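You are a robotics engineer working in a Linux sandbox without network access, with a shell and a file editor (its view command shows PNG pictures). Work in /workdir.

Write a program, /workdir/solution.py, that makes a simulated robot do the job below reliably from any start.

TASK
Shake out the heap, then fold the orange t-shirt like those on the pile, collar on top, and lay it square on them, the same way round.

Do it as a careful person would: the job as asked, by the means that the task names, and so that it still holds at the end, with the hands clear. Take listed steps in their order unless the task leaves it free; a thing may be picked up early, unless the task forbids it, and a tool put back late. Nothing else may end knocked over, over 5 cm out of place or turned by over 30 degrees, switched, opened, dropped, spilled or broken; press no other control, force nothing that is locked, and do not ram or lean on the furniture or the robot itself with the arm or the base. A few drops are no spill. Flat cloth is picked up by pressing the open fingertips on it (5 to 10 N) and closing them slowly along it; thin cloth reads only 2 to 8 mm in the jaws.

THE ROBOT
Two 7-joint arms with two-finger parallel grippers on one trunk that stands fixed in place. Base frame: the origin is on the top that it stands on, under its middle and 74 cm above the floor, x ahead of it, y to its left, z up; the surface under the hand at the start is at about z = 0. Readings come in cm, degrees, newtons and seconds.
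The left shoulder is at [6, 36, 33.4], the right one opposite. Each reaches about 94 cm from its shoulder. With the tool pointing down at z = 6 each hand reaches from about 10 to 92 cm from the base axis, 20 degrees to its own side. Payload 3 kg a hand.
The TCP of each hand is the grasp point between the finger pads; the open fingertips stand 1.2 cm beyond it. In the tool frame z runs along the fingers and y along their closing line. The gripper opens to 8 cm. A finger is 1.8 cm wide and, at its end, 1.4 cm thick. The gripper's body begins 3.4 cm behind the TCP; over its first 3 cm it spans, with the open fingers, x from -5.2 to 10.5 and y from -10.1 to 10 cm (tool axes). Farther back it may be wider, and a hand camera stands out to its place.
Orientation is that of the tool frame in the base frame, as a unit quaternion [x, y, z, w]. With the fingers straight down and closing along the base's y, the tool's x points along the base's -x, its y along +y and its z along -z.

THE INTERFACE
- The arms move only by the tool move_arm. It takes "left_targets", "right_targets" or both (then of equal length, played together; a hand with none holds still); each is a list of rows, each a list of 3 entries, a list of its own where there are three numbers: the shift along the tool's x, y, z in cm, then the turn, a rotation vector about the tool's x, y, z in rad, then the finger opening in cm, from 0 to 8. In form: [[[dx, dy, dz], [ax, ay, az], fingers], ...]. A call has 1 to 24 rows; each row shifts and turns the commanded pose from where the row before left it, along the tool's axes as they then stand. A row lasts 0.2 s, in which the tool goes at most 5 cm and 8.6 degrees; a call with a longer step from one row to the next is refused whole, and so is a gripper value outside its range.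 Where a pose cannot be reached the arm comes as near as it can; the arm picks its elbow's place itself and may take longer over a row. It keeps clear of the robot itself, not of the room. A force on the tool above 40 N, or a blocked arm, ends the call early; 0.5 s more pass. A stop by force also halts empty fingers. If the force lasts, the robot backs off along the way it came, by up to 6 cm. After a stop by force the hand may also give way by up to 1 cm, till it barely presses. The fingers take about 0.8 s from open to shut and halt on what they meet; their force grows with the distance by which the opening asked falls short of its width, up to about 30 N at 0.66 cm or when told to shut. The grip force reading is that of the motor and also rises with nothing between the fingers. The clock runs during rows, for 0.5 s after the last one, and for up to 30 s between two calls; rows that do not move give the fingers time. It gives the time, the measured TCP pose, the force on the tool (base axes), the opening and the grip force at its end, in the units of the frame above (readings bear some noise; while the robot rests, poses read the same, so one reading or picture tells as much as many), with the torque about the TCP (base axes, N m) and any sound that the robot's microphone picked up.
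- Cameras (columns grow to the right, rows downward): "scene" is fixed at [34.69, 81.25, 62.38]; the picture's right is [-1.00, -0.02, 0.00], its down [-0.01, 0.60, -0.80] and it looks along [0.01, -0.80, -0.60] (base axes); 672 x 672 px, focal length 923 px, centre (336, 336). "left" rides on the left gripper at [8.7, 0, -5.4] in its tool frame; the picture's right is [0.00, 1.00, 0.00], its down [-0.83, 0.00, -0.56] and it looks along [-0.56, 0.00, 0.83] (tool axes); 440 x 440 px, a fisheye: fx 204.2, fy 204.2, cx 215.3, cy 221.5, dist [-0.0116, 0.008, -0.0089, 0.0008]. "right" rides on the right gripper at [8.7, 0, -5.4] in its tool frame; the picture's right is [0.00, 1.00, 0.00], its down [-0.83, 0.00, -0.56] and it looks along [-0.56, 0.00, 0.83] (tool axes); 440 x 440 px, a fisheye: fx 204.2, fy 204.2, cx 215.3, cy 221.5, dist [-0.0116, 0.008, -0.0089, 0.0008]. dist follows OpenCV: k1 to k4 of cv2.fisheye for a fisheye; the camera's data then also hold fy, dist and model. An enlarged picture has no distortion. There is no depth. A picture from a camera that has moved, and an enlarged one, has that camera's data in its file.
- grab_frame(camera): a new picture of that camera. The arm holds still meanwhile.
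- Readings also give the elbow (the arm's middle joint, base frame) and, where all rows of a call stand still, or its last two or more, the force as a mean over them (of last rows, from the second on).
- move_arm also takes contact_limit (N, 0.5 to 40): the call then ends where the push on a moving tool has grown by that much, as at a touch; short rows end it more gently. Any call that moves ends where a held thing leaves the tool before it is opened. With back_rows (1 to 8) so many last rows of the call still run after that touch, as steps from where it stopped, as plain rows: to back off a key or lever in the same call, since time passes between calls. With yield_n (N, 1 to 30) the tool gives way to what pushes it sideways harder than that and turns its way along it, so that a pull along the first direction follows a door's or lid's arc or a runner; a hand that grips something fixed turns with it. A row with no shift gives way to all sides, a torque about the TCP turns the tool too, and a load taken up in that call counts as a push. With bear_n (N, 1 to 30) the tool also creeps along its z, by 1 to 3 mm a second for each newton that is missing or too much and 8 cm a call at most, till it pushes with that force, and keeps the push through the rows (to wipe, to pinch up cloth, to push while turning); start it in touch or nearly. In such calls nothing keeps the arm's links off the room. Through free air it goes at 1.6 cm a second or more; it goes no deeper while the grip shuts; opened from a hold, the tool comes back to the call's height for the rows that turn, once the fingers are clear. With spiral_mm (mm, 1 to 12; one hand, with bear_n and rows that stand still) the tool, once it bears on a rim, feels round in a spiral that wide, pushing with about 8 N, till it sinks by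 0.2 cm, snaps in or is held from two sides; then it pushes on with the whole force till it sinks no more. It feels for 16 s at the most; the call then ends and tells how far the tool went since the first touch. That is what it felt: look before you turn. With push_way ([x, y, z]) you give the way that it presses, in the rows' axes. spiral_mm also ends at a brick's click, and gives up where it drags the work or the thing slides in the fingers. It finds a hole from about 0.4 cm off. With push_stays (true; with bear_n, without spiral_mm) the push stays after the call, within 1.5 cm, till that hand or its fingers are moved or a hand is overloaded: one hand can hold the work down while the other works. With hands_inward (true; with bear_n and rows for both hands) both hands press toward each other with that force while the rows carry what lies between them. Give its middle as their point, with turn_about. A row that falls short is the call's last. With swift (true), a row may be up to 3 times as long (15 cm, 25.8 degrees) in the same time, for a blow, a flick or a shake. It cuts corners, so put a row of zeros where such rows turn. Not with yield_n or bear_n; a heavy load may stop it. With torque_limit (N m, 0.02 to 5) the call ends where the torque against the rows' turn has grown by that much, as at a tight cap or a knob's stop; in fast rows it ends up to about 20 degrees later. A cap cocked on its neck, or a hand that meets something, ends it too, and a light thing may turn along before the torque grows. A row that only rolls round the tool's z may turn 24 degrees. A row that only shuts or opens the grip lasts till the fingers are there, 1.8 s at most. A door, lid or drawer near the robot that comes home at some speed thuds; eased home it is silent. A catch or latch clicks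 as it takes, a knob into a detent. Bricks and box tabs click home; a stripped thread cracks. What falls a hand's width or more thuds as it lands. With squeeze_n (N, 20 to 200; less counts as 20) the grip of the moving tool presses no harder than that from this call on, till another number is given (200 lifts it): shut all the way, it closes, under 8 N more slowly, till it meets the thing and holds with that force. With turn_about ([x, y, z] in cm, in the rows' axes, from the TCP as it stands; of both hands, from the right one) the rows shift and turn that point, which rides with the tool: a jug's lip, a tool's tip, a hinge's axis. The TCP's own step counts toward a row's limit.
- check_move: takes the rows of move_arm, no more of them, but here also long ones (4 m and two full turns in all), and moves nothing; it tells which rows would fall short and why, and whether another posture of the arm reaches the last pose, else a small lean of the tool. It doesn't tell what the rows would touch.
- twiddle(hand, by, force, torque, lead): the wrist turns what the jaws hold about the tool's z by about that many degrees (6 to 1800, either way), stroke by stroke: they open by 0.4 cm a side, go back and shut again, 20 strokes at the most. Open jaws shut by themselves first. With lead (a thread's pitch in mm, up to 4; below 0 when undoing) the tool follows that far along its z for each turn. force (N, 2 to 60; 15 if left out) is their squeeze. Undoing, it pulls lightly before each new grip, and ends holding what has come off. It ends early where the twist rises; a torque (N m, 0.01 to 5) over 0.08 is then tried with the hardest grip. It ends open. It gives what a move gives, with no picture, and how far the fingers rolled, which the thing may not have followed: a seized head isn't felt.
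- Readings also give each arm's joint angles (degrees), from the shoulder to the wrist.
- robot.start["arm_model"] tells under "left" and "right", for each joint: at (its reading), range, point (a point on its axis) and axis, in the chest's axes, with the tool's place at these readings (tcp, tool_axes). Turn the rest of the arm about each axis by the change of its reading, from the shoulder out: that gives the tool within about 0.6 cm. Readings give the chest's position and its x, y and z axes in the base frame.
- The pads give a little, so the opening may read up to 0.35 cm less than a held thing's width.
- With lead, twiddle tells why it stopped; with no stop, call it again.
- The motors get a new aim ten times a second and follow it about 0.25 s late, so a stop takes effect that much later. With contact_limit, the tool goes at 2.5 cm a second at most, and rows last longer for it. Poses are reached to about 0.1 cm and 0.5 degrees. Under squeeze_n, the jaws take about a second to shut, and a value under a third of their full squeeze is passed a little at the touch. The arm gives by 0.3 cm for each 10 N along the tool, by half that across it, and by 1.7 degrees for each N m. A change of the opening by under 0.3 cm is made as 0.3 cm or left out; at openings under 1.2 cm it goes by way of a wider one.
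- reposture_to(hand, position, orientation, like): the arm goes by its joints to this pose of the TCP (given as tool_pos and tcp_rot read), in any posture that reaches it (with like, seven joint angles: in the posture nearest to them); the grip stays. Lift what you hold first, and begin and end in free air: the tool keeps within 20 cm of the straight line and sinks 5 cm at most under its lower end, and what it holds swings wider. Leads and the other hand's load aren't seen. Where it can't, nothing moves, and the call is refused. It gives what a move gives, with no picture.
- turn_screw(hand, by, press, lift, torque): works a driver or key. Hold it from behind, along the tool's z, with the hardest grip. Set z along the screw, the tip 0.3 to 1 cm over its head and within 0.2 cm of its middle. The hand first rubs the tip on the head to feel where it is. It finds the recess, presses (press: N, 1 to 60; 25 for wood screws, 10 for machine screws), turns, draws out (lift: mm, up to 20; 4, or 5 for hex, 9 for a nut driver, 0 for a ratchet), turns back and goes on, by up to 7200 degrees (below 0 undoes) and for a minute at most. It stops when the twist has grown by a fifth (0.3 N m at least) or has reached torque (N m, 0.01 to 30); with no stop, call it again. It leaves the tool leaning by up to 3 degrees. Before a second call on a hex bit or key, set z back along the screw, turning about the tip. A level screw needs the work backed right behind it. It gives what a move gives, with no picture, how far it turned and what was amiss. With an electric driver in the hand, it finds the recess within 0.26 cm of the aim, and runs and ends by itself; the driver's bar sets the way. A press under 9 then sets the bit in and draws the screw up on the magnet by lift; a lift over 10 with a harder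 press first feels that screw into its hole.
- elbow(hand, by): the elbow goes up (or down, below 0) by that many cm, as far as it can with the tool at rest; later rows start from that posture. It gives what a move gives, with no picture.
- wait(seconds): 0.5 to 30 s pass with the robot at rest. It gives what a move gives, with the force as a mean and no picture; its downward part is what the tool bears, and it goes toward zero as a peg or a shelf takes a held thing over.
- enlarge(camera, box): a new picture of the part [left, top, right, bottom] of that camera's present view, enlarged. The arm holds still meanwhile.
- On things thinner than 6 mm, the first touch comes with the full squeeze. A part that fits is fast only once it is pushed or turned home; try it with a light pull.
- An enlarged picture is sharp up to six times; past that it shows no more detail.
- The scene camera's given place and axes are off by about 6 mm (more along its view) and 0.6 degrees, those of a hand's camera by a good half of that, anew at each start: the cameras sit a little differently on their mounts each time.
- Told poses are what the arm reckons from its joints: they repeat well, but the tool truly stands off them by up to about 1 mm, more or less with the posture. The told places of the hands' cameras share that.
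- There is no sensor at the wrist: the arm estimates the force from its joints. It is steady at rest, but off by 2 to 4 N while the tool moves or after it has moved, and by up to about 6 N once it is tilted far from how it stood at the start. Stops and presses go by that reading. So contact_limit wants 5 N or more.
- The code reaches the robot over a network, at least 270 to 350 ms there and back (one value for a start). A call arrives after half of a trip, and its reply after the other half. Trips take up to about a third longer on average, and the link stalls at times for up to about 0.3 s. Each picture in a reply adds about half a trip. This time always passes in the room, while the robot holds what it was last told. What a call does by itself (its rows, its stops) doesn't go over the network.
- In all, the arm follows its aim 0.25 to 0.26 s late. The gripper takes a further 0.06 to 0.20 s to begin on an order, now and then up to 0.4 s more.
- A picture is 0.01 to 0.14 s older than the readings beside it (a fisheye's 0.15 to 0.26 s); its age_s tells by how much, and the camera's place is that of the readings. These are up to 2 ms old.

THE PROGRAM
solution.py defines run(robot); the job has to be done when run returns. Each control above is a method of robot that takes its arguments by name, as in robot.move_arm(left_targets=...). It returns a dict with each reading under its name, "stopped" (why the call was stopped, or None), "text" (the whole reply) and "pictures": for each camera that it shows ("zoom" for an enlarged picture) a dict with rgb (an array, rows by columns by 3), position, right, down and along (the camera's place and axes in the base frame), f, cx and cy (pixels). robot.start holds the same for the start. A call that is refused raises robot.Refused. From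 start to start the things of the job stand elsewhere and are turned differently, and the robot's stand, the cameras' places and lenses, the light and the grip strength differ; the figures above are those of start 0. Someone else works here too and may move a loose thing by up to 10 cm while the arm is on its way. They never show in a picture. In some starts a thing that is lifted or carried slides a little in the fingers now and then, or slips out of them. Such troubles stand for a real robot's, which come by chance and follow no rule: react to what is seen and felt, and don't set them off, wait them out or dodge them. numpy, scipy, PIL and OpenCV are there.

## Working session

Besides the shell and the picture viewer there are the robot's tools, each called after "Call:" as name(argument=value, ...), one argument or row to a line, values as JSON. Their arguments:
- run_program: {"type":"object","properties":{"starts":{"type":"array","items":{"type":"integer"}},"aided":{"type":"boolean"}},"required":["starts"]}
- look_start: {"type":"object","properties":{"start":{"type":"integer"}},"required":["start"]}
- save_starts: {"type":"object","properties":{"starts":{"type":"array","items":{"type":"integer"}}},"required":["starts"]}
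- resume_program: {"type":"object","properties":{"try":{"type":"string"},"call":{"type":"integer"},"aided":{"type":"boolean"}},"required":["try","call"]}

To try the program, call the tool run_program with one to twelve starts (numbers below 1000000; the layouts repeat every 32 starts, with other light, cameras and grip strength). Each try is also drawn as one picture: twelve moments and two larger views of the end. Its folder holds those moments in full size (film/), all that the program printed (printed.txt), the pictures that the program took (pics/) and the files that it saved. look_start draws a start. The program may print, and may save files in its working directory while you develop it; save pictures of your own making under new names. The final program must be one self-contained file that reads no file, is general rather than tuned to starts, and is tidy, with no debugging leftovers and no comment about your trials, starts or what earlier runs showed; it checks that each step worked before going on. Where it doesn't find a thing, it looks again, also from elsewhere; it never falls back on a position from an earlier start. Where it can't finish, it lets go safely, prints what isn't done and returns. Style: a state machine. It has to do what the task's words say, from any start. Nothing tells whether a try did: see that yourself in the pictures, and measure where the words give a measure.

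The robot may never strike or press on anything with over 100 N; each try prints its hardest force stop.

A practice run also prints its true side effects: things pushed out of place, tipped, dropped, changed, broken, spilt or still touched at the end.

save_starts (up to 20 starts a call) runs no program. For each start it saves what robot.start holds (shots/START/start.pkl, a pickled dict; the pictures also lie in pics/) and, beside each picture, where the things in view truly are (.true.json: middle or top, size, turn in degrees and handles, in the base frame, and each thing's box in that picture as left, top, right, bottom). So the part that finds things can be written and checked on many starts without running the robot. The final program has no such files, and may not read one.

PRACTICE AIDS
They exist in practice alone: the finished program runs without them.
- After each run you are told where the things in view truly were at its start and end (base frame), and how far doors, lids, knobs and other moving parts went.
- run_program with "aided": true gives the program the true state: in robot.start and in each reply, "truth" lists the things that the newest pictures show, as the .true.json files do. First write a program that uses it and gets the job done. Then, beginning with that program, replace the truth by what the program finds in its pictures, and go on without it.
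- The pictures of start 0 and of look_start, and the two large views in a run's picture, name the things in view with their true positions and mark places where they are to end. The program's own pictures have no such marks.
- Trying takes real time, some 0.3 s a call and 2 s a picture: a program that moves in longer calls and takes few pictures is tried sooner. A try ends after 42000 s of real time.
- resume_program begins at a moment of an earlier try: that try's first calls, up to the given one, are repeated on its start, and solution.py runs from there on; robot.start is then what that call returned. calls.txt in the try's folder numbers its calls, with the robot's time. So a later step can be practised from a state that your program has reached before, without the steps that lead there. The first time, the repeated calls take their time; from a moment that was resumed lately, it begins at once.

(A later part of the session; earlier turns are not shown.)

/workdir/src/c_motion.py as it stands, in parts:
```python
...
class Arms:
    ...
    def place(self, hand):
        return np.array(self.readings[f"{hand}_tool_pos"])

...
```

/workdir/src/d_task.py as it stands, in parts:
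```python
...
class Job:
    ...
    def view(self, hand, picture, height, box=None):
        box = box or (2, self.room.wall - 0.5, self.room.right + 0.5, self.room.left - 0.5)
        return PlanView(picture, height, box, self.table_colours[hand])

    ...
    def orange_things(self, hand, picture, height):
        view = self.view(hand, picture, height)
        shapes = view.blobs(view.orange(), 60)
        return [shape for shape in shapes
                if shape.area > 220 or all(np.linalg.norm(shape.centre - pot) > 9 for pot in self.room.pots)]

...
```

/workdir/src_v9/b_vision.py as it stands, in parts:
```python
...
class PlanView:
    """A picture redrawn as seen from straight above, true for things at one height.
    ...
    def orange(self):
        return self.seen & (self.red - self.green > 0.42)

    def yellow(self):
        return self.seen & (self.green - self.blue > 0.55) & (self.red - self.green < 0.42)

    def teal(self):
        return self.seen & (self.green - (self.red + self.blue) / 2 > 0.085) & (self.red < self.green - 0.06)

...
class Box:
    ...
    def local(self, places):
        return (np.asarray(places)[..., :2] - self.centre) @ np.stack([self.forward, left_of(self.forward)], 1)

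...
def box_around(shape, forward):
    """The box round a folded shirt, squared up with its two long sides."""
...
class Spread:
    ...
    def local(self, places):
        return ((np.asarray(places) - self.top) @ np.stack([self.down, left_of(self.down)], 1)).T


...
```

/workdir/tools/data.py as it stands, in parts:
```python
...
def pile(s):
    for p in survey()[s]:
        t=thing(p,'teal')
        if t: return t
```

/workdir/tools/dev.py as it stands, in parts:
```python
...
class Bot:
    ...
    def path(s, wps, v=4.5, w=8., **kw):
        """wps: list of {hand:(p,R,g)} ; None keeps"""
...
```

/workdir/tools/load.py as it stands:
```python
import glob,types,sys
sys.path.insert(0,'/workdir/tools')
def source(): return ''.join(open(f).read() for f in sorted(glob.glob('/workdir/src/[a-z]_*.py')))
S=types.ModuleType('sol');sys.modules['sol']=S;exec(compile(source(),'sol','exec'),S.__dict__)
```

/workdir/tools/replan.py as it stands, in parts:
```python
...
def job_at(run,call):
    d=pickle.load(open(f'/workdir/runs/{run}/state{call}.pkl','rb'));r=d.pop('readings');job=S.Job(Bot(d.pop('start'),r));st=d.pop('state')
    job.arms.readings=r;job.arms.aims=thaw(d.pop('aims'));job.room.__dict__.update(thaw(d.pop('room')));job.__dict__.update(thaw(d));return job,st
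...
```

```bash
cd /workdir; head -c 1500 runs/030_start513/log.txt; echo; grep -n "stack" runs/030_start513/log.txt | cut -c1-330 | head -20; cat tools/hooks.py
```

```text
1 survey move_arm t=1.3 n=3 L(42.9,51.0,38.0) g8.0 F(0.1,-0.3,-2.7) J(-21,-28,-1,140,-0,68,-22) R(48.5,1.4,38.1) g8.0 F(-2.5,-0.1,-0.9) J(35,1,6,110,-0,69,42)  
2 survey move_arm t=4.8 n=9 L(36.0,20.2,37.9) g8.0 F(-1.1,0.9,0.2) J(-4,-37,25,142,17,83,11) R(36.1,-30.0,37.9) g8.0 F(-0.9,0.9,0.4) J(22,-40,-10,146,-4,83,16)  
3 survey elbow t=6.2 n=0 L(36.0,20.1,38.0) g8.0 F(0.9,0.9,-0.5) J(6,-35,16,142,12,82,16) R(36.1,-30.0,38.0) g8.0 F(-0.7,0.8,0.5) J(22,-40,-10,146,-4,83,16)  
7 inspect elbow t=9.0 n=0 L(36.0,20.1,38.0) g8.0 F(0.8,0.9,-0.5) J(6,-35,16,142,12,82,16) R(36.1,-30.0,38.0) g8.0 F(-0.7,0.8,0.5) J(22,-40,-10,146,-4,83,16)  
8 inspect move_arm t=11.5 n=4 L(45.9,28.0,38.0) g8.0 F(0.4,1.3,-0.7) J(-1,-21,10,131,5,79,7) R(35.9,-20.1,38.0) g8.0 F(-2.0,0.1,-2.1) J(27,-34,-1,142,4,80,25)  
11 hang move_arm t=16.7 n=7 L(47.6,20.2,12.9) g2.99 F(0.2,-0.5,-0.4) J(6,9,15,140,-5,42,-17) R(36.1,-46.9,38.0) g8.0 F(-1.0,1.3,-0.3) J(13,-41,-25,144,-17,85,-2)  
12 hang elbow t=18.1 n=0 L(47.6,20.2,12.9) g2.99 F(0.2,-0.5,-0.6) J(6,9,15,140,-5,42,-17) R(36.1,-46.9,38.0) g8.0 F(0.2,0.5,-0.8) J(3,-39,-17,144,-12,84,-7)  
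13 hang move_arm t=20.8 n=5 L(48.0,19.6,2.6) g2.99 F(-1.6,-0.3,0.7) J(11,26,10,135,-19,34,-4) R(36.1,-46.9,38.0) g8.0 F(0.6,0.9,-1.2) J(3,-39,-17,144,-12,83,-7)  
14 hang move_arm t=23.0 n=7 L(47.8,19.8,1.6) g2.99 F(-0.5,-1.2,5.1) J(11,27,10,135,-20,32,-3) R(36.1,-46.9,38.0) g8.0 F(0.5,0.9,-1.3) J(3,-39,-17,144,-12,83,-7)  
15 hang move_arm t=25.7 n=3 L(47.8,19.8,1.6) g0.38
70:89 stack move_arm t=214.0 n=17 L(28.8,5.2,13.0) g6.0 F(1.1,0.1,0.6) J(49,-3,1,158,55,30,-89) R(28.7,-7.2,13.1) g5.9 F(-2.6,0.5,2.0) J(27,-5,19,161,73,35,70)  
71:90 stack move_arm t=215.9 n=5 L(29.4,5.9,3.7) g6.0 F(0.7,0.3,1.5) J(53,16,2,152,74,17,-108) R(29.3,-9.0,3.8) g5.9 F(-1.9,1.2,1.4) J(24,16,18,155,103,28,31)  
72:91 stack move_arm t=218.2 n=7 L(29.1,5.5,2.2) g6.0 F(0.5,-0.2,1.7) J(53,20,3,150,78,16,-111) R(28.9,-7.8,2.2) g5.86 F(-2.2,-1.9,9.4) J(26,20,19,152,108,27,27)  
73:92 stack move_arm t=220.8 n=8 L(26.5,5.3,2.1) g0.94 F(1.1,1.2,4.0) J(54,19,7,151,84,14,-114) R(26.3,-7.3,2.1) g0.86 F(-1.5,0.4,1.6) J(27,20,20,154,113,27,24)  
74:93 stack move_arm t=226.3 n=22 L(46.1,-32.0,28.7) g0.89 F(0.6,-0.5,-0.5) J(48,36,12,80,9,43,-39) R(45.9,-45.3,28.7) g0.82 F(-0.8,1.9,-0.7) J(-9,-16,-13,142,22,64,57)  
75:94 stack move_arm t=229.9 n=13 L(24.8,-31.8,7.3) g0.9 F(2.0,-1.5,2.1) J(54,45,21,101,16,24,-37) R(24.6,-44.9,7.4) g0.84 F(-2.6,2.2,1.0) J(-17,5,-25,164,33,56,19)  
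76:95 stack move_arm t=236.8 n=7 L(23.6,-31.6,7.9) g3.46 F(2.2,0.2,-0.7) J(54,44,22,102,16,23,-37) R(23.0,-45.4,7.9) g3.5 F(-2.2,3.0,0.3) J(-18,3,-27,166,29,56,19)  [('left hand out of reach, approached as far as the arm can', "row 5 (row 5: the arm would meet the robot's body; short by 0.5 cm and 0.0 degrees)")]
77:96 stack move_arm t=238.2 n=2 L(23.6,-31.5,13.8) g3.46 F(-0.6,0.9,-1.6) J(46,38,29,106,24,26,-43) R(22.9,-45.4,13.9) g3.5 F(-2.9,2.0,-0.2) J(-20,-6,-29,163,18,72,30)  
80:102 stack move_arm t=254.0 n=24 L(21.2,-31.2,12.6) g6.26 F(1.4,0.5,1.0) J(60,36,16,106,55,29,-72) R(20.1,-43.3,13.0) g5.92 F(-3.9,1.1,1.5) J(-10,-5,-37,165,14,73,42)  
81:104 stack move_arm t=256.5 n=6 L(21.9,-29.3,7.6) g6.26 F(2.8,0.6,2.0) J(54,43,27,104,112,7,-138) R(20.2,-45.9,7.6) g5.92 F(-3.4,1.6,1.1) J(-14,10,-41,164,36,65,5)  
82:105 stack move_arm t=259.0 n=7 L(21.6,-30.7,6.5) g6.25 F(2.1,4.2,4.4) J(56,45,25,100,114,6,-140) R(20.2,-43.9,6.3) g5.86 F(-5.4,-4.1,15.9) J(-14,13,-38,166,42,63,1)  
83:106 stack move_arm t=261.4 n=8 L(23.8,-31.8,6.3) g0.73 F(-3.0,3.6,6.9) J(55,48,26,98,103,6,-132) R(22.6,-43.5,6.2) g0.71 F(-7.4,-0.2,7.8) J(-12,14,-35,164,45,64,4)  
84:107 stack move_arm t=265.8 n=13 L(44.3,-32.2,24.2) g0.7 F(0.8,-0.4,-0.6) J(66,39,-11,81,34,46,-52) R(43.9,-45.0,24.4) g0.66 F(-1.6,1.8,0.5) J(0,-11,-24,144,23,65,55)  
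85:108 stack move_arm t=270.0 n=11 L(26.8,-32.1,7.5) g0.71 F(1.8,-0.7,1.0) J(77,44,-5,97,27,29,-39) R(26.8,-44.8,7.4) g0.66 F(-1.2,0.3,0.3) J(-5,4,-31,164,35,52,22)  
86:109 stack move_arm t=277.5 n=7 L(25.0,-31.9,8.2) g3.5 F(1.2,-0.4,0.0) J(70,42,4,100,14,26,-30) R(23.9,-45.2,7.9) g3.46 F(-1.1,0.9,0.4) J(-8,0,-34,168,28,52,23)  [('left hand out of reach, approached as far as the arm can', "row 6 (row 6: the arm would meet the robot's body; short by 1.2 cm and 0.0 degrees)")]
87:110 stack move_arm t=279.1 n=3 L(25.0,-31.8,14.2) g3.5 F(1.4,-1.3,-0.4) J(61,37,12,98,20,38,-35) R(23.9,-45.2,13.9) g3.46 F(-1.9,2.6,0.6) J(-8,-11,-38,165,15,68,36)  


# ======== dev hooks
import pickle, os, re, sys, time, copy
np.set_printoptions(precision=1, suppress=True, linewidth=200)
CFG = __CFG__
START = int(re.search(r'start(\d+)', os.getcwd()).group(1))
class Spy:
    def __init__(s, robot, n):
        s.r = robot; s.start = robot.start; s.Refused = robot.Refused; s.n = n; s.pics = []; s.tag = ''; s.t = 0; s.truth = None
    def __getattr__(s, name):
        def call(**kw):
            s.n += 1
            r = getattr(s.r, name)(**kw)
            s.t = r.get('time_s', s.t)
            for k, p in r.get('pictures', {}).items():
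                s.truth = r.get('truth'); s.pics.append(dict(p, tag=s.tag, truth=s.truth, call=s.n, cam=kw.get('camera'), zoom=k == 'zoom'))
            if 'left_tool_pos' in r:
                extra = [k for k in r if 'short' in k or 'reach' in k or 'clear' in k or 'sound' in k or 'heard' in k]
                f = lambda v: ','.join('%.1f' % x for x in v)
                A = getattr(s, 'arms', None)
                open('log.txt', 'a').write(f"{s.n} {s.tag} {name} t={s.t} n={len(kw.get('left_targets') or kw.get('right_targets') or [])} " + ' '.join(
                    f"{h[0].upper()}({f(r[h+'_tool_pos'])}) g{r[h+'_finger_gap']} F({f(r[h+'_contact_force'])}) J({','.join('%.0f'%x for x in r[h+'_joint angles'])})" for h in HANDS)
                    + f" {r['stopped'] or ''} {[(k, r[k]) for k in extra] or ''}\n")
            return r
        return call
def say(*a):
    open('notes.txt', 'a').write(' '.join(str(x) for x in a) + '\n')
def shirt_truth(spy):
    for t in spy.truth or []:
        if t['name'].startswith('orange'): return t
class Stop(Exception): pass
def run(robot):
    res = CFG.get('resume')
    if res:
        d = pickle.load(open(f'/workdir/runs/{res[0]}/state{res[1]}.pkl', 'rb'))
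        spy = Spy(robot, res[1]); now = robot.start; spy.start = d.pop('start'); job = Job(spy)
        first = d.pop('state'); job.arms.readings = d.pop('readings'); job.arms.aims = d.pop('aims'); job.room.__dict__.update(d.pop('room')); job.__dict__.update(thaw(d))
        job.room.pile = thaw(job.room.pile); job.arms.aims = thaw(job.arms.aims); first = CFG.get('first', first)
    else:
        spy = Spy(robot, 0); job = Job(spy); first = None
    t0 = time.time(); trail = []
    def wrap(name):
        inner = getattr(job, name)
        def state():
            spy.tag = name
            d = {k: freeze(v) for k, v in job.__dict__.items() if k not in ('arms', 'room') and not callable(v)}
            d.update(start=spy.start, state=name, readings=job.arms.readings, aims=freeze(job.arms.aims), room=freeze(job.room.__dict__))
            pickle.dump(d, open(f'state{spy.n}.pkl', 'wb'))
            trail.append(f'{name}@{spy.n}')
            say('==', name, 'call', spy.n, 't', spy.t, 'real %.0f' % (time.time() - t0))
            if name in CFG.get('stop', ()) or sum(t.startswith(name + '@') for t in trail) > CFG.get('limit', {}).get(name, 99) or time.time() - t0 > CFG.get('real', 1e9): raise Stop
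            try: return inner()
            except Trouble as e: say('   TROUBLE', e); raise
            finally:
                pickle.dump(spy.pics, open('pics.pkl', 'wb'))
                for k in ('ends', 'hem', 'spread', 'packet'):
                    if getattr(job, k, None) is not None and repr(getattr(job, k)) != seen.get(k): seen[k] = repr(getattr(job, k)); say('  ', k, re.sub(r'(\.\d\d)\d+', r'\1', seen[k]).replace('array', '').replace('np.float64', ''))
                t = shirt_truth(spy)
                if name == 'inspect_sides': say('   over', [np.array(job.overhangs(h)).ravel() for h in HANDS])
                if name in ('inspect_packet', 'check') and job.packet: say('   excess %.1f' % job.packet.excess(job.shirt.outline), 'off', job.room.pile.local(job.packet.centre), 'turn %.1f' % (bearing(job.packet.forward) - bearing(job.room.pile.forward)), 'pile %.1f %.1f' % (job.room.pile.length, job.room.pile.width), 'sun', (lambda p: p is not None and job.packet.local(p) - [job.packet.length / 2, 0])(find_sun(job.shirt)))
                if t and name in job.LOOKING_STATES: say('   open', t['lies_open'], 'top', t['top_z'], 'neck', t.get('neck'))
        setattr(job, name, state)
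    seen = {}
    for name in STATES: wrap(name)
    if 'setup' in globals(): setup(job, spy)
    try: job.run(first) if first else job.run()
    except Stop: pass
    print(' '.join(trail), 't', spy.t, 'real %.0f' % (time.time() - t0))
def freeze(v):
    if isinstance(v, dict): return {k: freeze(x) for k, x in v.items()}
    if type(v).__name__ == 'PlanView': return ('obj', 'PlanView', dict(origin=v.origin))
    if type(v).__name__ == 'Shape': return ('obj', 'Shape', freeze({k: (x.astype('f4') if k == 'depths' else x) for k, x in v.__dict__.items() if k not in ('mask',)}))
    if type(v).__name__ in ( 'Box', 'Aim', 'Hem', 'Spread'): return ('obj', type(v).__name__, freeze(v.__dict__))
    if isinstance(v, list): return [freeze(x) for x in v]
    return v
def thaw(v):
    if isinstance(v, dict): return {k: thaw(x) for k, x in v.items()}
    if isinstance(v, list): return [thaw(x) for x in v]
    if isinstance(v, tuple) and len(v) == 3 and isinstance(v[0], str) and v[0] == 'obj':
        o = object.__new__(globals()[v[1]]); o.__dict__.update(thaw(v[2])); return o
    return v
STATES = ['survey', 'inspect', 'hang', 'shake_open', 'spread_out', 'inspect_sides', 'fold_side', 'draw_in', 'fold_hem', 'inspect_packet', 'stack', 'check', 'recover', 'give_up']
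```

```bash
cd /workdir; cat > /tmp/pk3.py <<'E'
import sys,glob,pickle,numpy as np,re
sys.path.insert(0,'/workdir/tools')
from replan import job_at,S
np.set_printoptions(precision=1,suppress=True,linewidth=200)
def parse(l):
    m=re.findall(r'[LR]\(([-\d.,]+)\) g([\d.]+)',l)
    return int(l.split()[0]),np.array([[float(x) for x in a.split(',')] for a,_ in m]),np.array([float(g) for _,g in m])
for run in sys.argv[1:]:
  for d in sorted(glob.glob(f'/workdir/runs/{run}_start*')):
    P=pickle.load(open(d+'/pics.pkl','rb')); calls=sorted(int(f.split('state')[1][:-4]) for f in glob.glob(d+'/state*.pkl'))
    LG=[parse(l) for l in open(d+'/log.txt') if ' stack move_arm' in l]
    Z=[p for p in P if p['tag'] in('inspect_packet','check') and p['zoom']]
    for p,q in zip(Z,Z[1:]):
        lg=[x for x in LG if p['call']<x[0]<q['call']]
        held=[x for x in lg if x[2].max()<1.4]
        if len(held)<3 or q['tag']!='check': continue
        job,st=job_at(d.split('/')[-1],max(c for c in calls if c<q['call'])); pile=job.room.pile; b=job.packet; sp=job.spread
        t=[t for t in p['truth'] or [] if t['name'].startswith('orange')][0]; t2=[t for t in q['truth'] or [] if t['name'].startswith('orange')][0]
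        g=b.local(held[0][1].mean(0))[0]; n=b.local(np.array(t['neck']))[0]
        rel=pile.local(held[-1][1].mean(0))[0]; far=pile.local(held[-2][1].mean(0))[0]
        shirt=job.orange_things(q['cam'],q,5.2)[0]; c=S.box_around(shirt,pile.forward); o=pile.local(c.centre)[0]; n2=pile.local(np.array(t2['neck']))[0]
        print(d[-3:],p['tag'][:5],'L %.1f nf_est %.1f nf %.1f bite %.1f gap %.2f | far %.1f z %.1f rel %.1f z %.1f | back %.1f (%.1f) front %.1f neck %.1f rel-neck %.1f  far-neck %.1f L2 %.1f  pred %.1f'%(b.length,sp.local(b.place(-b.length/2,0))[0],n+b.length/2,g+b.length/2,held[-1][2].mean(),far,held[-2][1][:,2].mean(),rel,held[-1][1][:,2].mean(),o-c.length/2,o-c.length/2-rel,o+c.length/2,n2,n2-rel,far-n2,c.length,0))
E
python3 /tmp/pk3.py 030 029 028 2>&1 | cut -c1-260
```

```text
512 inspe L 21.3 nf_est 21.9 nf 21.1 bite 4.5 gap 0.80 | far 14.3 z 27.9 rel -6.3 z 7.5 | back -11.7 (-5.4) front 10.8 neck 10.2 rel-neck 16.5  far-neck 4.1 L2 22.5  pred 0.0
513 inspe L 22.0 nf_est 20.7 nf 18.8 bite 4.3 gap 0.87 | far 14.7 z 28.7 rel -6.6 z 7.3 | back -12.7 (-6.1) front 8.3 neck 7.4 rel-neck 14.0  far-neck 7.3 L2 21.0  pred 0.0
513 check L 21.0 nf_est 8.4 nf 20.1 bite 4.6 gap 0.69 | far 12.8 z 24.3 rel -4.5 z 7.5 | back -4.8 (-0.2) front 12.7 neck 11.6 rel-neck 16.1  far-neck 1.2 L2 17.5  pred 0.0
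514 inspe L 21.5 nf_est 22.2 nf 20.6 bite 4.6 gap 0.74 | far 14.6 z 28.1 rel -6.5 z 7.5 | back -10.9 (-4.4) front 12.1 neck 11.0 rel-neck 17.5  far-neck 3.6 L2 23.0  pred 0.0
515 inspe L 22.0 nf_est 22.4 nf 21.0 bite 4.4 gap 0.72 | far 13.7 z 28.5 rel -6.6 z 7.3 | back -10.8 (-4.1) front 11.4 neck 10.4 rel-neck 17.1  far-neck 3.2 L2 22.2  pred 0.0
516 inspe L 21.7 nf_est 21.2 nf 19.2 bite 4.3 gap 0.88 | far 14.4 z 28.5 rel -6.4 z 7.5 | back -12.5 (-6.1) front 8.3 neck 7.5 rel-neck 13.9  far-neck 6.9 L2 20.8  pred 0.0
516 check L 20.8 nf_est 14.8 nf 20.1 bite 4.8 gap 0.73 | far 12.8 z 24.0 rel -4.5 z 7.5 | back -8.7 (-4.2) front 12.7 neck 11.9 rel-neck 16.4  far-neck 0.9 L2 21.4  pred 0.0
517 inspe L 21.3 nf_est 21.8 nf 20.1 bite 4.6 gap 0.75 | far 14.5 z 28.1 rel -6.4 z 7.5 | back -11.9 (-5.5) front 10.1 neck 8.1 rel-neck 14.5  far-neck 6.4 L2 21.9  pred 0.0
518 inspe L 22.9 nf_est 21.4 nf 18.8 bite 4.5 gap 0.81 | far 15.2 z 29.5 rel -7.2 z 7.5 | back -13.3 (-6.2) front 7.6 neck 6.9 rel-neck 14.1  far-neck 8.3 L2 21.0  pred 0.0
519 inspe L 21.6 nf_est 22.4 nf 20.7 bite 4.4 gap 0.74 | far 14.5 z 28.2 rel -6.4 z 7.5 | back -10.4 (-4.0) front 11.5 neck 10.7 rel-neck 17.1  far-neck 3.8 L2 21.9  pred 0.0
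520 inspe L 21.9 nf_est 21.4 nf 19.6 bite 4.6 gap 0.83 | far 15.0 z 28.6 rel -5.3 z 8.6 | back -12.7 (-7.3) front 9.1 neck 8.1 rel-neck 13.4  far-neck 6.9 L2 21.8  pred 0.0
521 inspe L 20.9 nf_est 20.9 nf 19.8 bite 4.4 gap 0.83 | far 14.2 z 27.4 rel -4.9 z 8.8 | back -12.1 (-7.1) front 9.8 neck 8.5 rel-neck 13.5  far-neck 5.7 L2 21.9  pred 0.0
522 inspe L 21.4 nf_est 21.5 nf 20.2 bite 4.9 gap 0.83 | far 14.7 z 27.9 rel -6.2 z 7.3 | back -11.6 (-5.4) front 10.0 neck 8.7 rel-neck 15.0  far-neck 5.9 L2 21.7  pred 0.0
480 inspe L 21.3 nf_est 21.8 nf 21.0 bite 4.5 gap 0.69 | far 14.5 z 27.9 rel -6.2 z 7.3 | back -10.9 (-4.7) front 11.4 neck 11.5 rel-neck 17.6  far-neck 3.0 L2 22.3  pred 0.0
483 inspe L 21.5 nf_est 21.1 nf 19.9 bite 4.3 gap 0.80 | far 13.7 z 28.1 rel -6.4 z 7.4 | back -10.4 (-4.0) front 10.6 neck 9.6 rel-neck 15.9  far-neck 4.1 L2 20.9  pred 0.0
490 inspe L 20.8 nf_est 20.8 nf 20.2 bite 4.3 gap 0.80 | far 14.2 z 27.3 rel -6.1 z 7.5 | back -10.9 (-4.8) front 10.9 neck 9.9 rel-neck 16.1  far-neck 4.3 L2 21.8  pred 0.0
492 inspe L 21.7 nf_est 22.0 nf 20.6 bite 5.0 gap 0.80 | far 14.7 z 28.0 rel -6.5 z 7.5 | back -11.5 (-5.0) front 11.9 neck 10.7 rel-neck 17.2  far-neck 4.0 L2 23.4  pred 0.0
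496 inspe L 23.0 nf_est 20.3 nf 18.7 bite 4.8 gap 0.79 | far 15.3 z 29.4 rel -7.1 z 7.5 | back -12.0 (-5.0) front 9.6 neck 7.5 rel-neck 14.6  far-neck 7.8 L2 21.7  pred 0.0
497 inspe L 21.6 nf_est 20.9 nf 19.4 bite 4.4 gap 0.78 | far 13.9 z 28.1 rel -6.4 z 7.5 | back -10.6 (-4.2) front 10.1 neck 8.9 rel-neck 15.3  far-neck 5.0 L2 20.7  pred 0.0
498 inspe L 22.0 nf_est 20.4 nf 19.4 bite 4.6 gap 0.80 | far 14.9 z 28.6 rel -6.7 z 7.4 | back -11.6 (-4.9) front 9.7 neck 9.3 rel-neck 15.9  far-neck 5.6 L2 21.2  pred 0.0
502 inspe L 22.1 nf_est 22.0 nf 21.3 bite 4.9 gap 0.80 | far 14.3 z 28.4 rel -6.7 z 7.4 | back -11.0 (-4.3) front 11.7 neck 10.0 rel-neck 16.6  far-neck 4.3 L2 22.6  pred 0.0
510 inspe L 20.7 nf_est 20.3 nf 19.7 bite 4.6 gap 0.78 | far 14.1 z 27.2 rel -4.7 z 8.7 | back -10.7 (-6.0) front 10.4 neck 9.1 rel-neck 13.8  far-neck 5.0 L2 21.2  pred 0.0
448 inspe L 20.8 nf_est 21.5 nf 19.4 bite 4.6 gap 0.74 | far 12.2 z 27.3 rel -7.1 z 7.4 | back -13.4 (-6.4) front 8.3 neck 7.6 rel-neck 14.7  far-neck 4.5 L2 21.7  pred 0.0
450 inspe L 23.1 nf_est 23.7 nf 22.7 bite 4.7 gap 0.75 | far 14.3 z 29.7 rel -7.4 z 7.5 | back -12.4 (-5.1) front 12.6 neck 11.6 rel-neck 18.9  far-neck 2.7 L2 25.1  pred 0.0
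451 inspe L 20.6 nf_est 20.9 nf 18.4 bite 4.4 gap 0.80 | far 9.1 z 27.2 rel -7.0 z 7.5 | back -13.1 (-6.1) front 7.2 neck 6.8 rel-neck 13.8  far-neck 2.3 L2 20.3  pred 0.0
452 inspe L 22.4 nf_est 22.5 nf 21.6 bite 4.7 gap 0.70 | far 13.7 z 28.9 rel -7.3 z 7.5 | back -11.6 (-4.3) front 11.2 neck 10.2 rel-neck 17.5  far-neck 3.5 L2 22.8  pred 0.0
455 inspe L 22.1 nf_est 22.4 nf 21.3 bite 4.7 gap 0.72 | far 13.4 z 28.8 rel -7.1 z 7.4 | back -11.9 (-4.8) front 11.5 neck 11.0 rel-neck 18.1  far-neck 2.4 L2 23.4  pred 0.0
457 inspe L 22.3 nf_est 22.2 nf 20.5 bite 4.5 gap 0.66 | far 13.4 z 28.8 rel -6.0 z 8.8 | back -13.0 (-6.9) front 11.6 neck 9.4 rel-neck 15.4  far-neck 4.0 L2 24.6  pred 0.0
458 inspe L 21.3 nf_est 21.5 nf 20.8 bite 4.5 gap 0.78 | far 12.7 z 28.1 rel -7.3 z 7.5 | back -12.2 (-4.9) front 10.5 neck 9.2 rel-neck 16.5  far-neck 3.4 L2 22.7  pred 0.0
460 inspe L 21.6 nf_est 22.3 nf 20.2 bite 5.0 gap 0.90 | far 8.9 z 28.2 rel -7.1 z 7.3 | back -12.4 (-5.4) front 7.0 neck 5.4 rel-neck 12.4  far-neck 3.6 L2 19.4  pred 0.0
462 inspe L 21.4 nf_est 21.6 nf 20.1 bite 4.4 gap 0.70 | far 12.8 z 28.0 rel -7.1 z 7.4 | back -11.6 (-4.5) front 10.5 neck 10.3 rel-neck 17.4  far-neck 2.5 L2 22.2  pred 0.0
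467 inspe L 22.7 nf_est 22.9 nf 22.0 bite 4.8 gap 0.69 | far 10.5 z 29.4 rel -7.3 z 7.4 | back -12.4 (-5.1) front 11.5 neck 11.1 rel-neck 18.3  far-neck -0.6 L2 23.8  pred 0.0
470 inspe L 22.2 nf_est 22.7 nf 20.9 bite 4.5 gap 0.72 | far 9.9 z 28.9 rel -7.3 z 7.4 | back -13.1 (-5.8) front 10.3 neck 8.9 rel-neck 16.1  far-neck 1.1 L2 23.4  pred 0.0
```

```bash
cd /workdir; diff <(sed -n '/def take/,/def shake(/p' src_v8/d_task.py) <(sed -n '/def take/,/def shake(/p' src_v9/d_task.py); diff <(sed -n '/def end_grips/,/handling/p' src_v8/d_task.py) <(sed -n '/def end_grips/,/handling/p' src_v9/d_task.py); diff <(sed -n '/def fold_hem/,/def inspect_packet/p' src_v8/d_task.py) <(sed -n '/def fold_hem/,/def inspect_packet/p' src_v9/d_task.py); diff <(sed -n '/def pinch/,$p' src_v8/c_motion.py) <(sed -n '/def pinch/,$p' src_v9/c_motion.py); grep -h " stack " runs/029_start497/log.txt | head -8| cut -c1-200;  grep -h " stack " runs/030_start516/log.txt | head -8| cut -c1-200; cat tools/x_var.py | head -60
```

```text
17a18
>         lift_off = list(self.trail) if len(self.trail) == 1 else []
19,23c20,31
<         try:
<             self.arms.move(steps, **options)
<         except Trouble:
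<             if any(np.linalg.norm(self.arms.place(h) - steps[-1][h].place) > slack for h in hands):
<                 raise
---
>         steps = lift_off + steps
>         for tries_left in (2, 1, 0):
>             try:
>                 self.arms.move(steps, **options)
>                 break
>             except Trouble as trouble:
>                 misses = [max(np.linalg.norm(self.arms.place(h) - step[h].place) for h in hands) for step in steps]
>                 if misses[-1] < slack:
>                     break
>                 if not (tries_left and isinstance(trouble, FellShort)):
>                     raise
>                 steps = steps[np.argmin(misses) + (min(misses) < 6):] or steps[-1:]
33c41
<                        for back, share, rows in ((0.2, 0, 3), (0.7, 0.2, 1), (0.7, 1, 2), (3, 1, 1))], keep_lean=True)
---
>                        for back, share, rows in ((0.2, 0, 3), (0.7, 0.2, 1), (0.7, 1, 2), (4.5, 1, 1))], keep_lean=True)
8c8,9
<         taken = np.mean([spread.local(grip.place[:2] + grip.drift)[0] for grip in end.values()]) + wave
---
>         taken = np.mean([spread.local(grip.place[:2] + grip.drift)[0] for grip in end.values()]) + 0.88 * wave
>         landing = pile.length + SHIRT_LENGTH / 2 + 4.2 - taken
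12c13
<             ends = {h: Aim(at(spread.place(2 * pile.length + 3.1 - taken, SIDE[h] * (span / 2 + 0.4)), HEM_Z), yaws[h], 0.0,
---
>             ends = {h: Aim(at(spread.place(landing, SIDE[h] * (span / 2 + 0.4)), 4.4), yaws[h], 0.0,
22c23
<         self.let_go(HANDS, stroke=-HEM_COMB * spread.down)
---
>         self.let_go(HANDS, 4.0, -4.5 * spread.down)
95 stack move_arm t=233.6 n=17 L(28.4,5.7,13.0) g5.92 F(-4.1,-0.3,0.7) J(57,-4,-7,159,55,30,-91) R(28.1,-7.4,13.0) g5.81 F(0.6,-2.4,0.0) J(10,-5,34,160,69,41,74)  
96 stack move_arm t=235.6 n=6 L(28.9,6.3,3.7) g5.92 F(-2.8,-0.1,1.2) J(61,16,-5,152,77,18,-110) R(28.6,-9.3,3.8) g5.81 F(0.1,-4.1,-0.2) J(9,18,33,156,104,24,29)  
97 stack move_arm t=237.8 n=7 L(28.6,5.8,2.1) g5.85 F(-6.3,5.6,13.1) J(61,20,-3,150,83,17,-115) R(28.4,-8.5,2.8) g5.81 F(0.1,-3.0,0.4) J(10,20,33,154,106,23,26)  
98 stack move_arm t=240.2 n=8 L(26.0,5.6,2.1) g0.85 F(-2.4,1.4,6.1) J(62,19,-0,152,88,16,-116) R(25.7,-7.9,2.4) g0.85 F(2.3,-3.7,1.4) J(13,21,34,155,115,23,20)  
99 stack move_arm t=244.8 n=14 L(29.9,-7.0,28.2) g0.81 F(-4.0,-0.2,1.1) J(58,-10,-0,141,30,41,-63) R(28.3,-20.5,28.4) g0.81 F(0.6,-3.2,0.1) J(-5,-38,11,164,46,86,83)  
100 stack move_arm t=248.2 n=13 L(51.6,-43.6,28.1) g0.78 F(-0.5,1.8,2.0) J(65,61,-8,53,16,16,-67) R(45.6,-55.8,28.1) g0.78 F(-0.6,-0.8,0.7) J(-28,-11,-7,139,28,61,66)  
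101 stack move_arm t=251.5 n=12 L(33.9,-34.0,7.5) g0.78 F(-2.2,-1.5,3.2) J(60,50,8,89,30,26,-78) R(27.4,-46.4,7.5) g0.78 F(1.3,-3.2,1.5) J(-30,5,-14,164,45,54,31)  
102 stack move_arm t=259.7 n=7 L(31.6,-31.3,10.1) g3.48 F(-3.9,0.3,0.9) J(59,42,10,99,32,23,-79) R(24.5,-47.2,9.6) g3.48 F(0.2,-2.4,0.3) J(-33,-2,-18,167,36,56,34)  
89 stack move_arm t=220.7 n=17 L(34.3,6.8,13.0) g5.87 F(-0.4,-0.5,0.2) J(43,0,1,155,51,28,-94) R(34.0,-5.8,13.0) g5.97 F(0.7,0.1,-2.1) J(43,1,1,154,71,30,71)  
90 stack move_arm t=222.8 n=5 L(34.8,8.2,3.7) g5.87 F(1.8,-0.2,-0.6) J(42,18,0,148,82,25,-129) R(34.5,-7.5,3.9) g5.97 F(1.2,0.5,-3.3) J(38,18,1,148,95,33,40)  
91 stack move_arm t=225.1 n=7 L(34.5,7.3,2.1) g5.8 F(-0.7,2.5,9.2) J(43,22,2,146,87,24,-132) R(34.2,-6.4,2.2) g5.89 F(-1.8,-8.9,9.2) J(39,22,2,146,100,32,36)  
92 stack move_arm t=227.6 n=8 L(31.9,7.2,2.1) g0.9 F(2.9,0.3,3.5) J(43,20,4,148,92,23,-134) R(31.4,-5.8,2.1) g0.92 F(2.0,1.7,1.5) J(40,21,4,148,104,31,35)  
93 stack move_arm t=233.2 n=22 L(56.7,-32.7,28.6) g0.84 F(0.6,-0.6,-0.8) J(44,45,12,73,19,26,-64) R(54.9,-46.0,28.4) g0.89 F(1.1,0.0,-0.5) J(2,-1,-21,127,26,65,67)  
94 stack move_arm t=237.0 n=13 L(36.4,-29.3,7.4) g0.85 F(2.4,-1.5,3.0) J(58,45,8,97,20,24,-54) R(34.1,-42.7,7.5) g0.9 F(1.5,0.1,0.7) J(0,2,-22,164,51,38,30)  
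95 stack move_arm t=240.1 n=7 L(33.7,-27.3,11.4) g3.52 F(0.9,0.0,-1.3) J(58,36,8,106,20,23,-52) R(31.1,-44.5,11.3) g3.48 F(-0.8,1.2,-3.3) J(-6,-11,-25,169,33,42,40)  
96 stack move_arm t=242.2 n=2 L(33.7,-27.4,17.5) g3.52 F(0.0,0.2,-0.3) J(58,30,8,106,19,30,-50) R(31.1,-44.5,17.3) g3.48 F(1.5,-0.4,-3.3) J(-9,-20,-27,165,20,59,52)  
HEM_COMB, HEM_Z, FLICK = {491:(4.5,4.0,0),509:(0,4.8,0),498:(4.5,4.8,0),510:(0,4.0,0),492:(4.5,4.0,12),483:(0,4.8,0),497:(4.5,4.8,12),502:(0,4.0,0),
    480:(4.5,4.0,0),484:(0,4.8,12),490:(4.5,4.8,0),496:(4.5,4.0,0)}.get(START,(4.5,4.0,0))
say('variant', HEM_COMB, HEM_Z, FLICK)
def setup(job, spy):
    inner = job.check; done = []
    def check():
        nxt = inner()
        say('   VERDICT', nxt, job.left_to_do)
        if nxt == 'done' and not done:
            done.append(1); laid, arms = job.packet, job.arms
            spy.tag = 'pat'
            try:
                plan = job.easiest([[{h: Aim(at(laid.place(-laid.length / 2 + 2.8, SIDE[h] * 6.8), z), yaws[h], 2.0, tuple(SPLAY * SIDE[h] * left_of(laid.forward))) for h in HANDS} for z in (11, 8.2)]
                                    for yaws in turns_of(dict.fromkeys(HANDS, closing_along(laid.forward)))])
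                job.travel(plan[0]); arms.move(plan)
                arms.move([{**{h: arms.aims[h].to(arms.place(h)) for h in HANDS}, 'rows': 9}], keep_lean=True, bear_n=7.0)
                arms.move([{h: arms.aims[h].to(arms.place(h) + [0, 0, 8]) for h in HANDS}], keep_lean=True)
            except Trouble as e: say('   pat trouble', e)
            job.find_shirt(5.2); say('   after pat top', (shirt_truth(spy) or {}).get('top_z'))
            pickle.dump(spy.pics, open('pics.pkl', 'wb'))
            return job.start_afresh(laid.place(-laid.length / 2, laid.width / 2))
        return nxt
    job.check = check
```

```bash
cd /workdir; cat > /tmp/pr.py <<'E'
import sys,glob,pickle,numpy as np,cv2
sys.path.insert(0,'/workdir/tools')
from replan import job_at,S
ims=[]
for d in ['030_start513','030_start516','030_start518','030_start521']:
    P=pickle.load(open('/workdir/runs/'+d+'/pics.pkl','rb')); calls=sorted(int(f.split('state')[1][:-4]) for f in glob.glob('/workdir/runs/'+d+'/state*.pkl'))
    for p in [p for p in P if p['tag']=='check' and p['zoom']][:2 if d[-3:] in('513','516') else 1]:
        job,st=job_at(d,max(c for c in calls if c<p['call'])); c=job.room.pile.centre
        S.PlanView.SCALE=10.
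        v=job.view(p['cam'],p,5.2,(c[0]-16,c[0]+16,c[1]-14,c[1]+14))
        m=v.rgb.copy(); m[v.teal()]=(0,255,0); m[v.orange()]=(255,0,0); m[v.yellow()]=(255,255,0)
        ims.append(np.vstack([v.rgb[::-1,::-1][:320,:280],m[::-1,::-1][:320,:280]]))
cv2.imwrite('/workdir/viz/a.png',np.hstack(ims)[...,::-1])
E
python3 /tmp/pr.py
```

```text
(no output)
```

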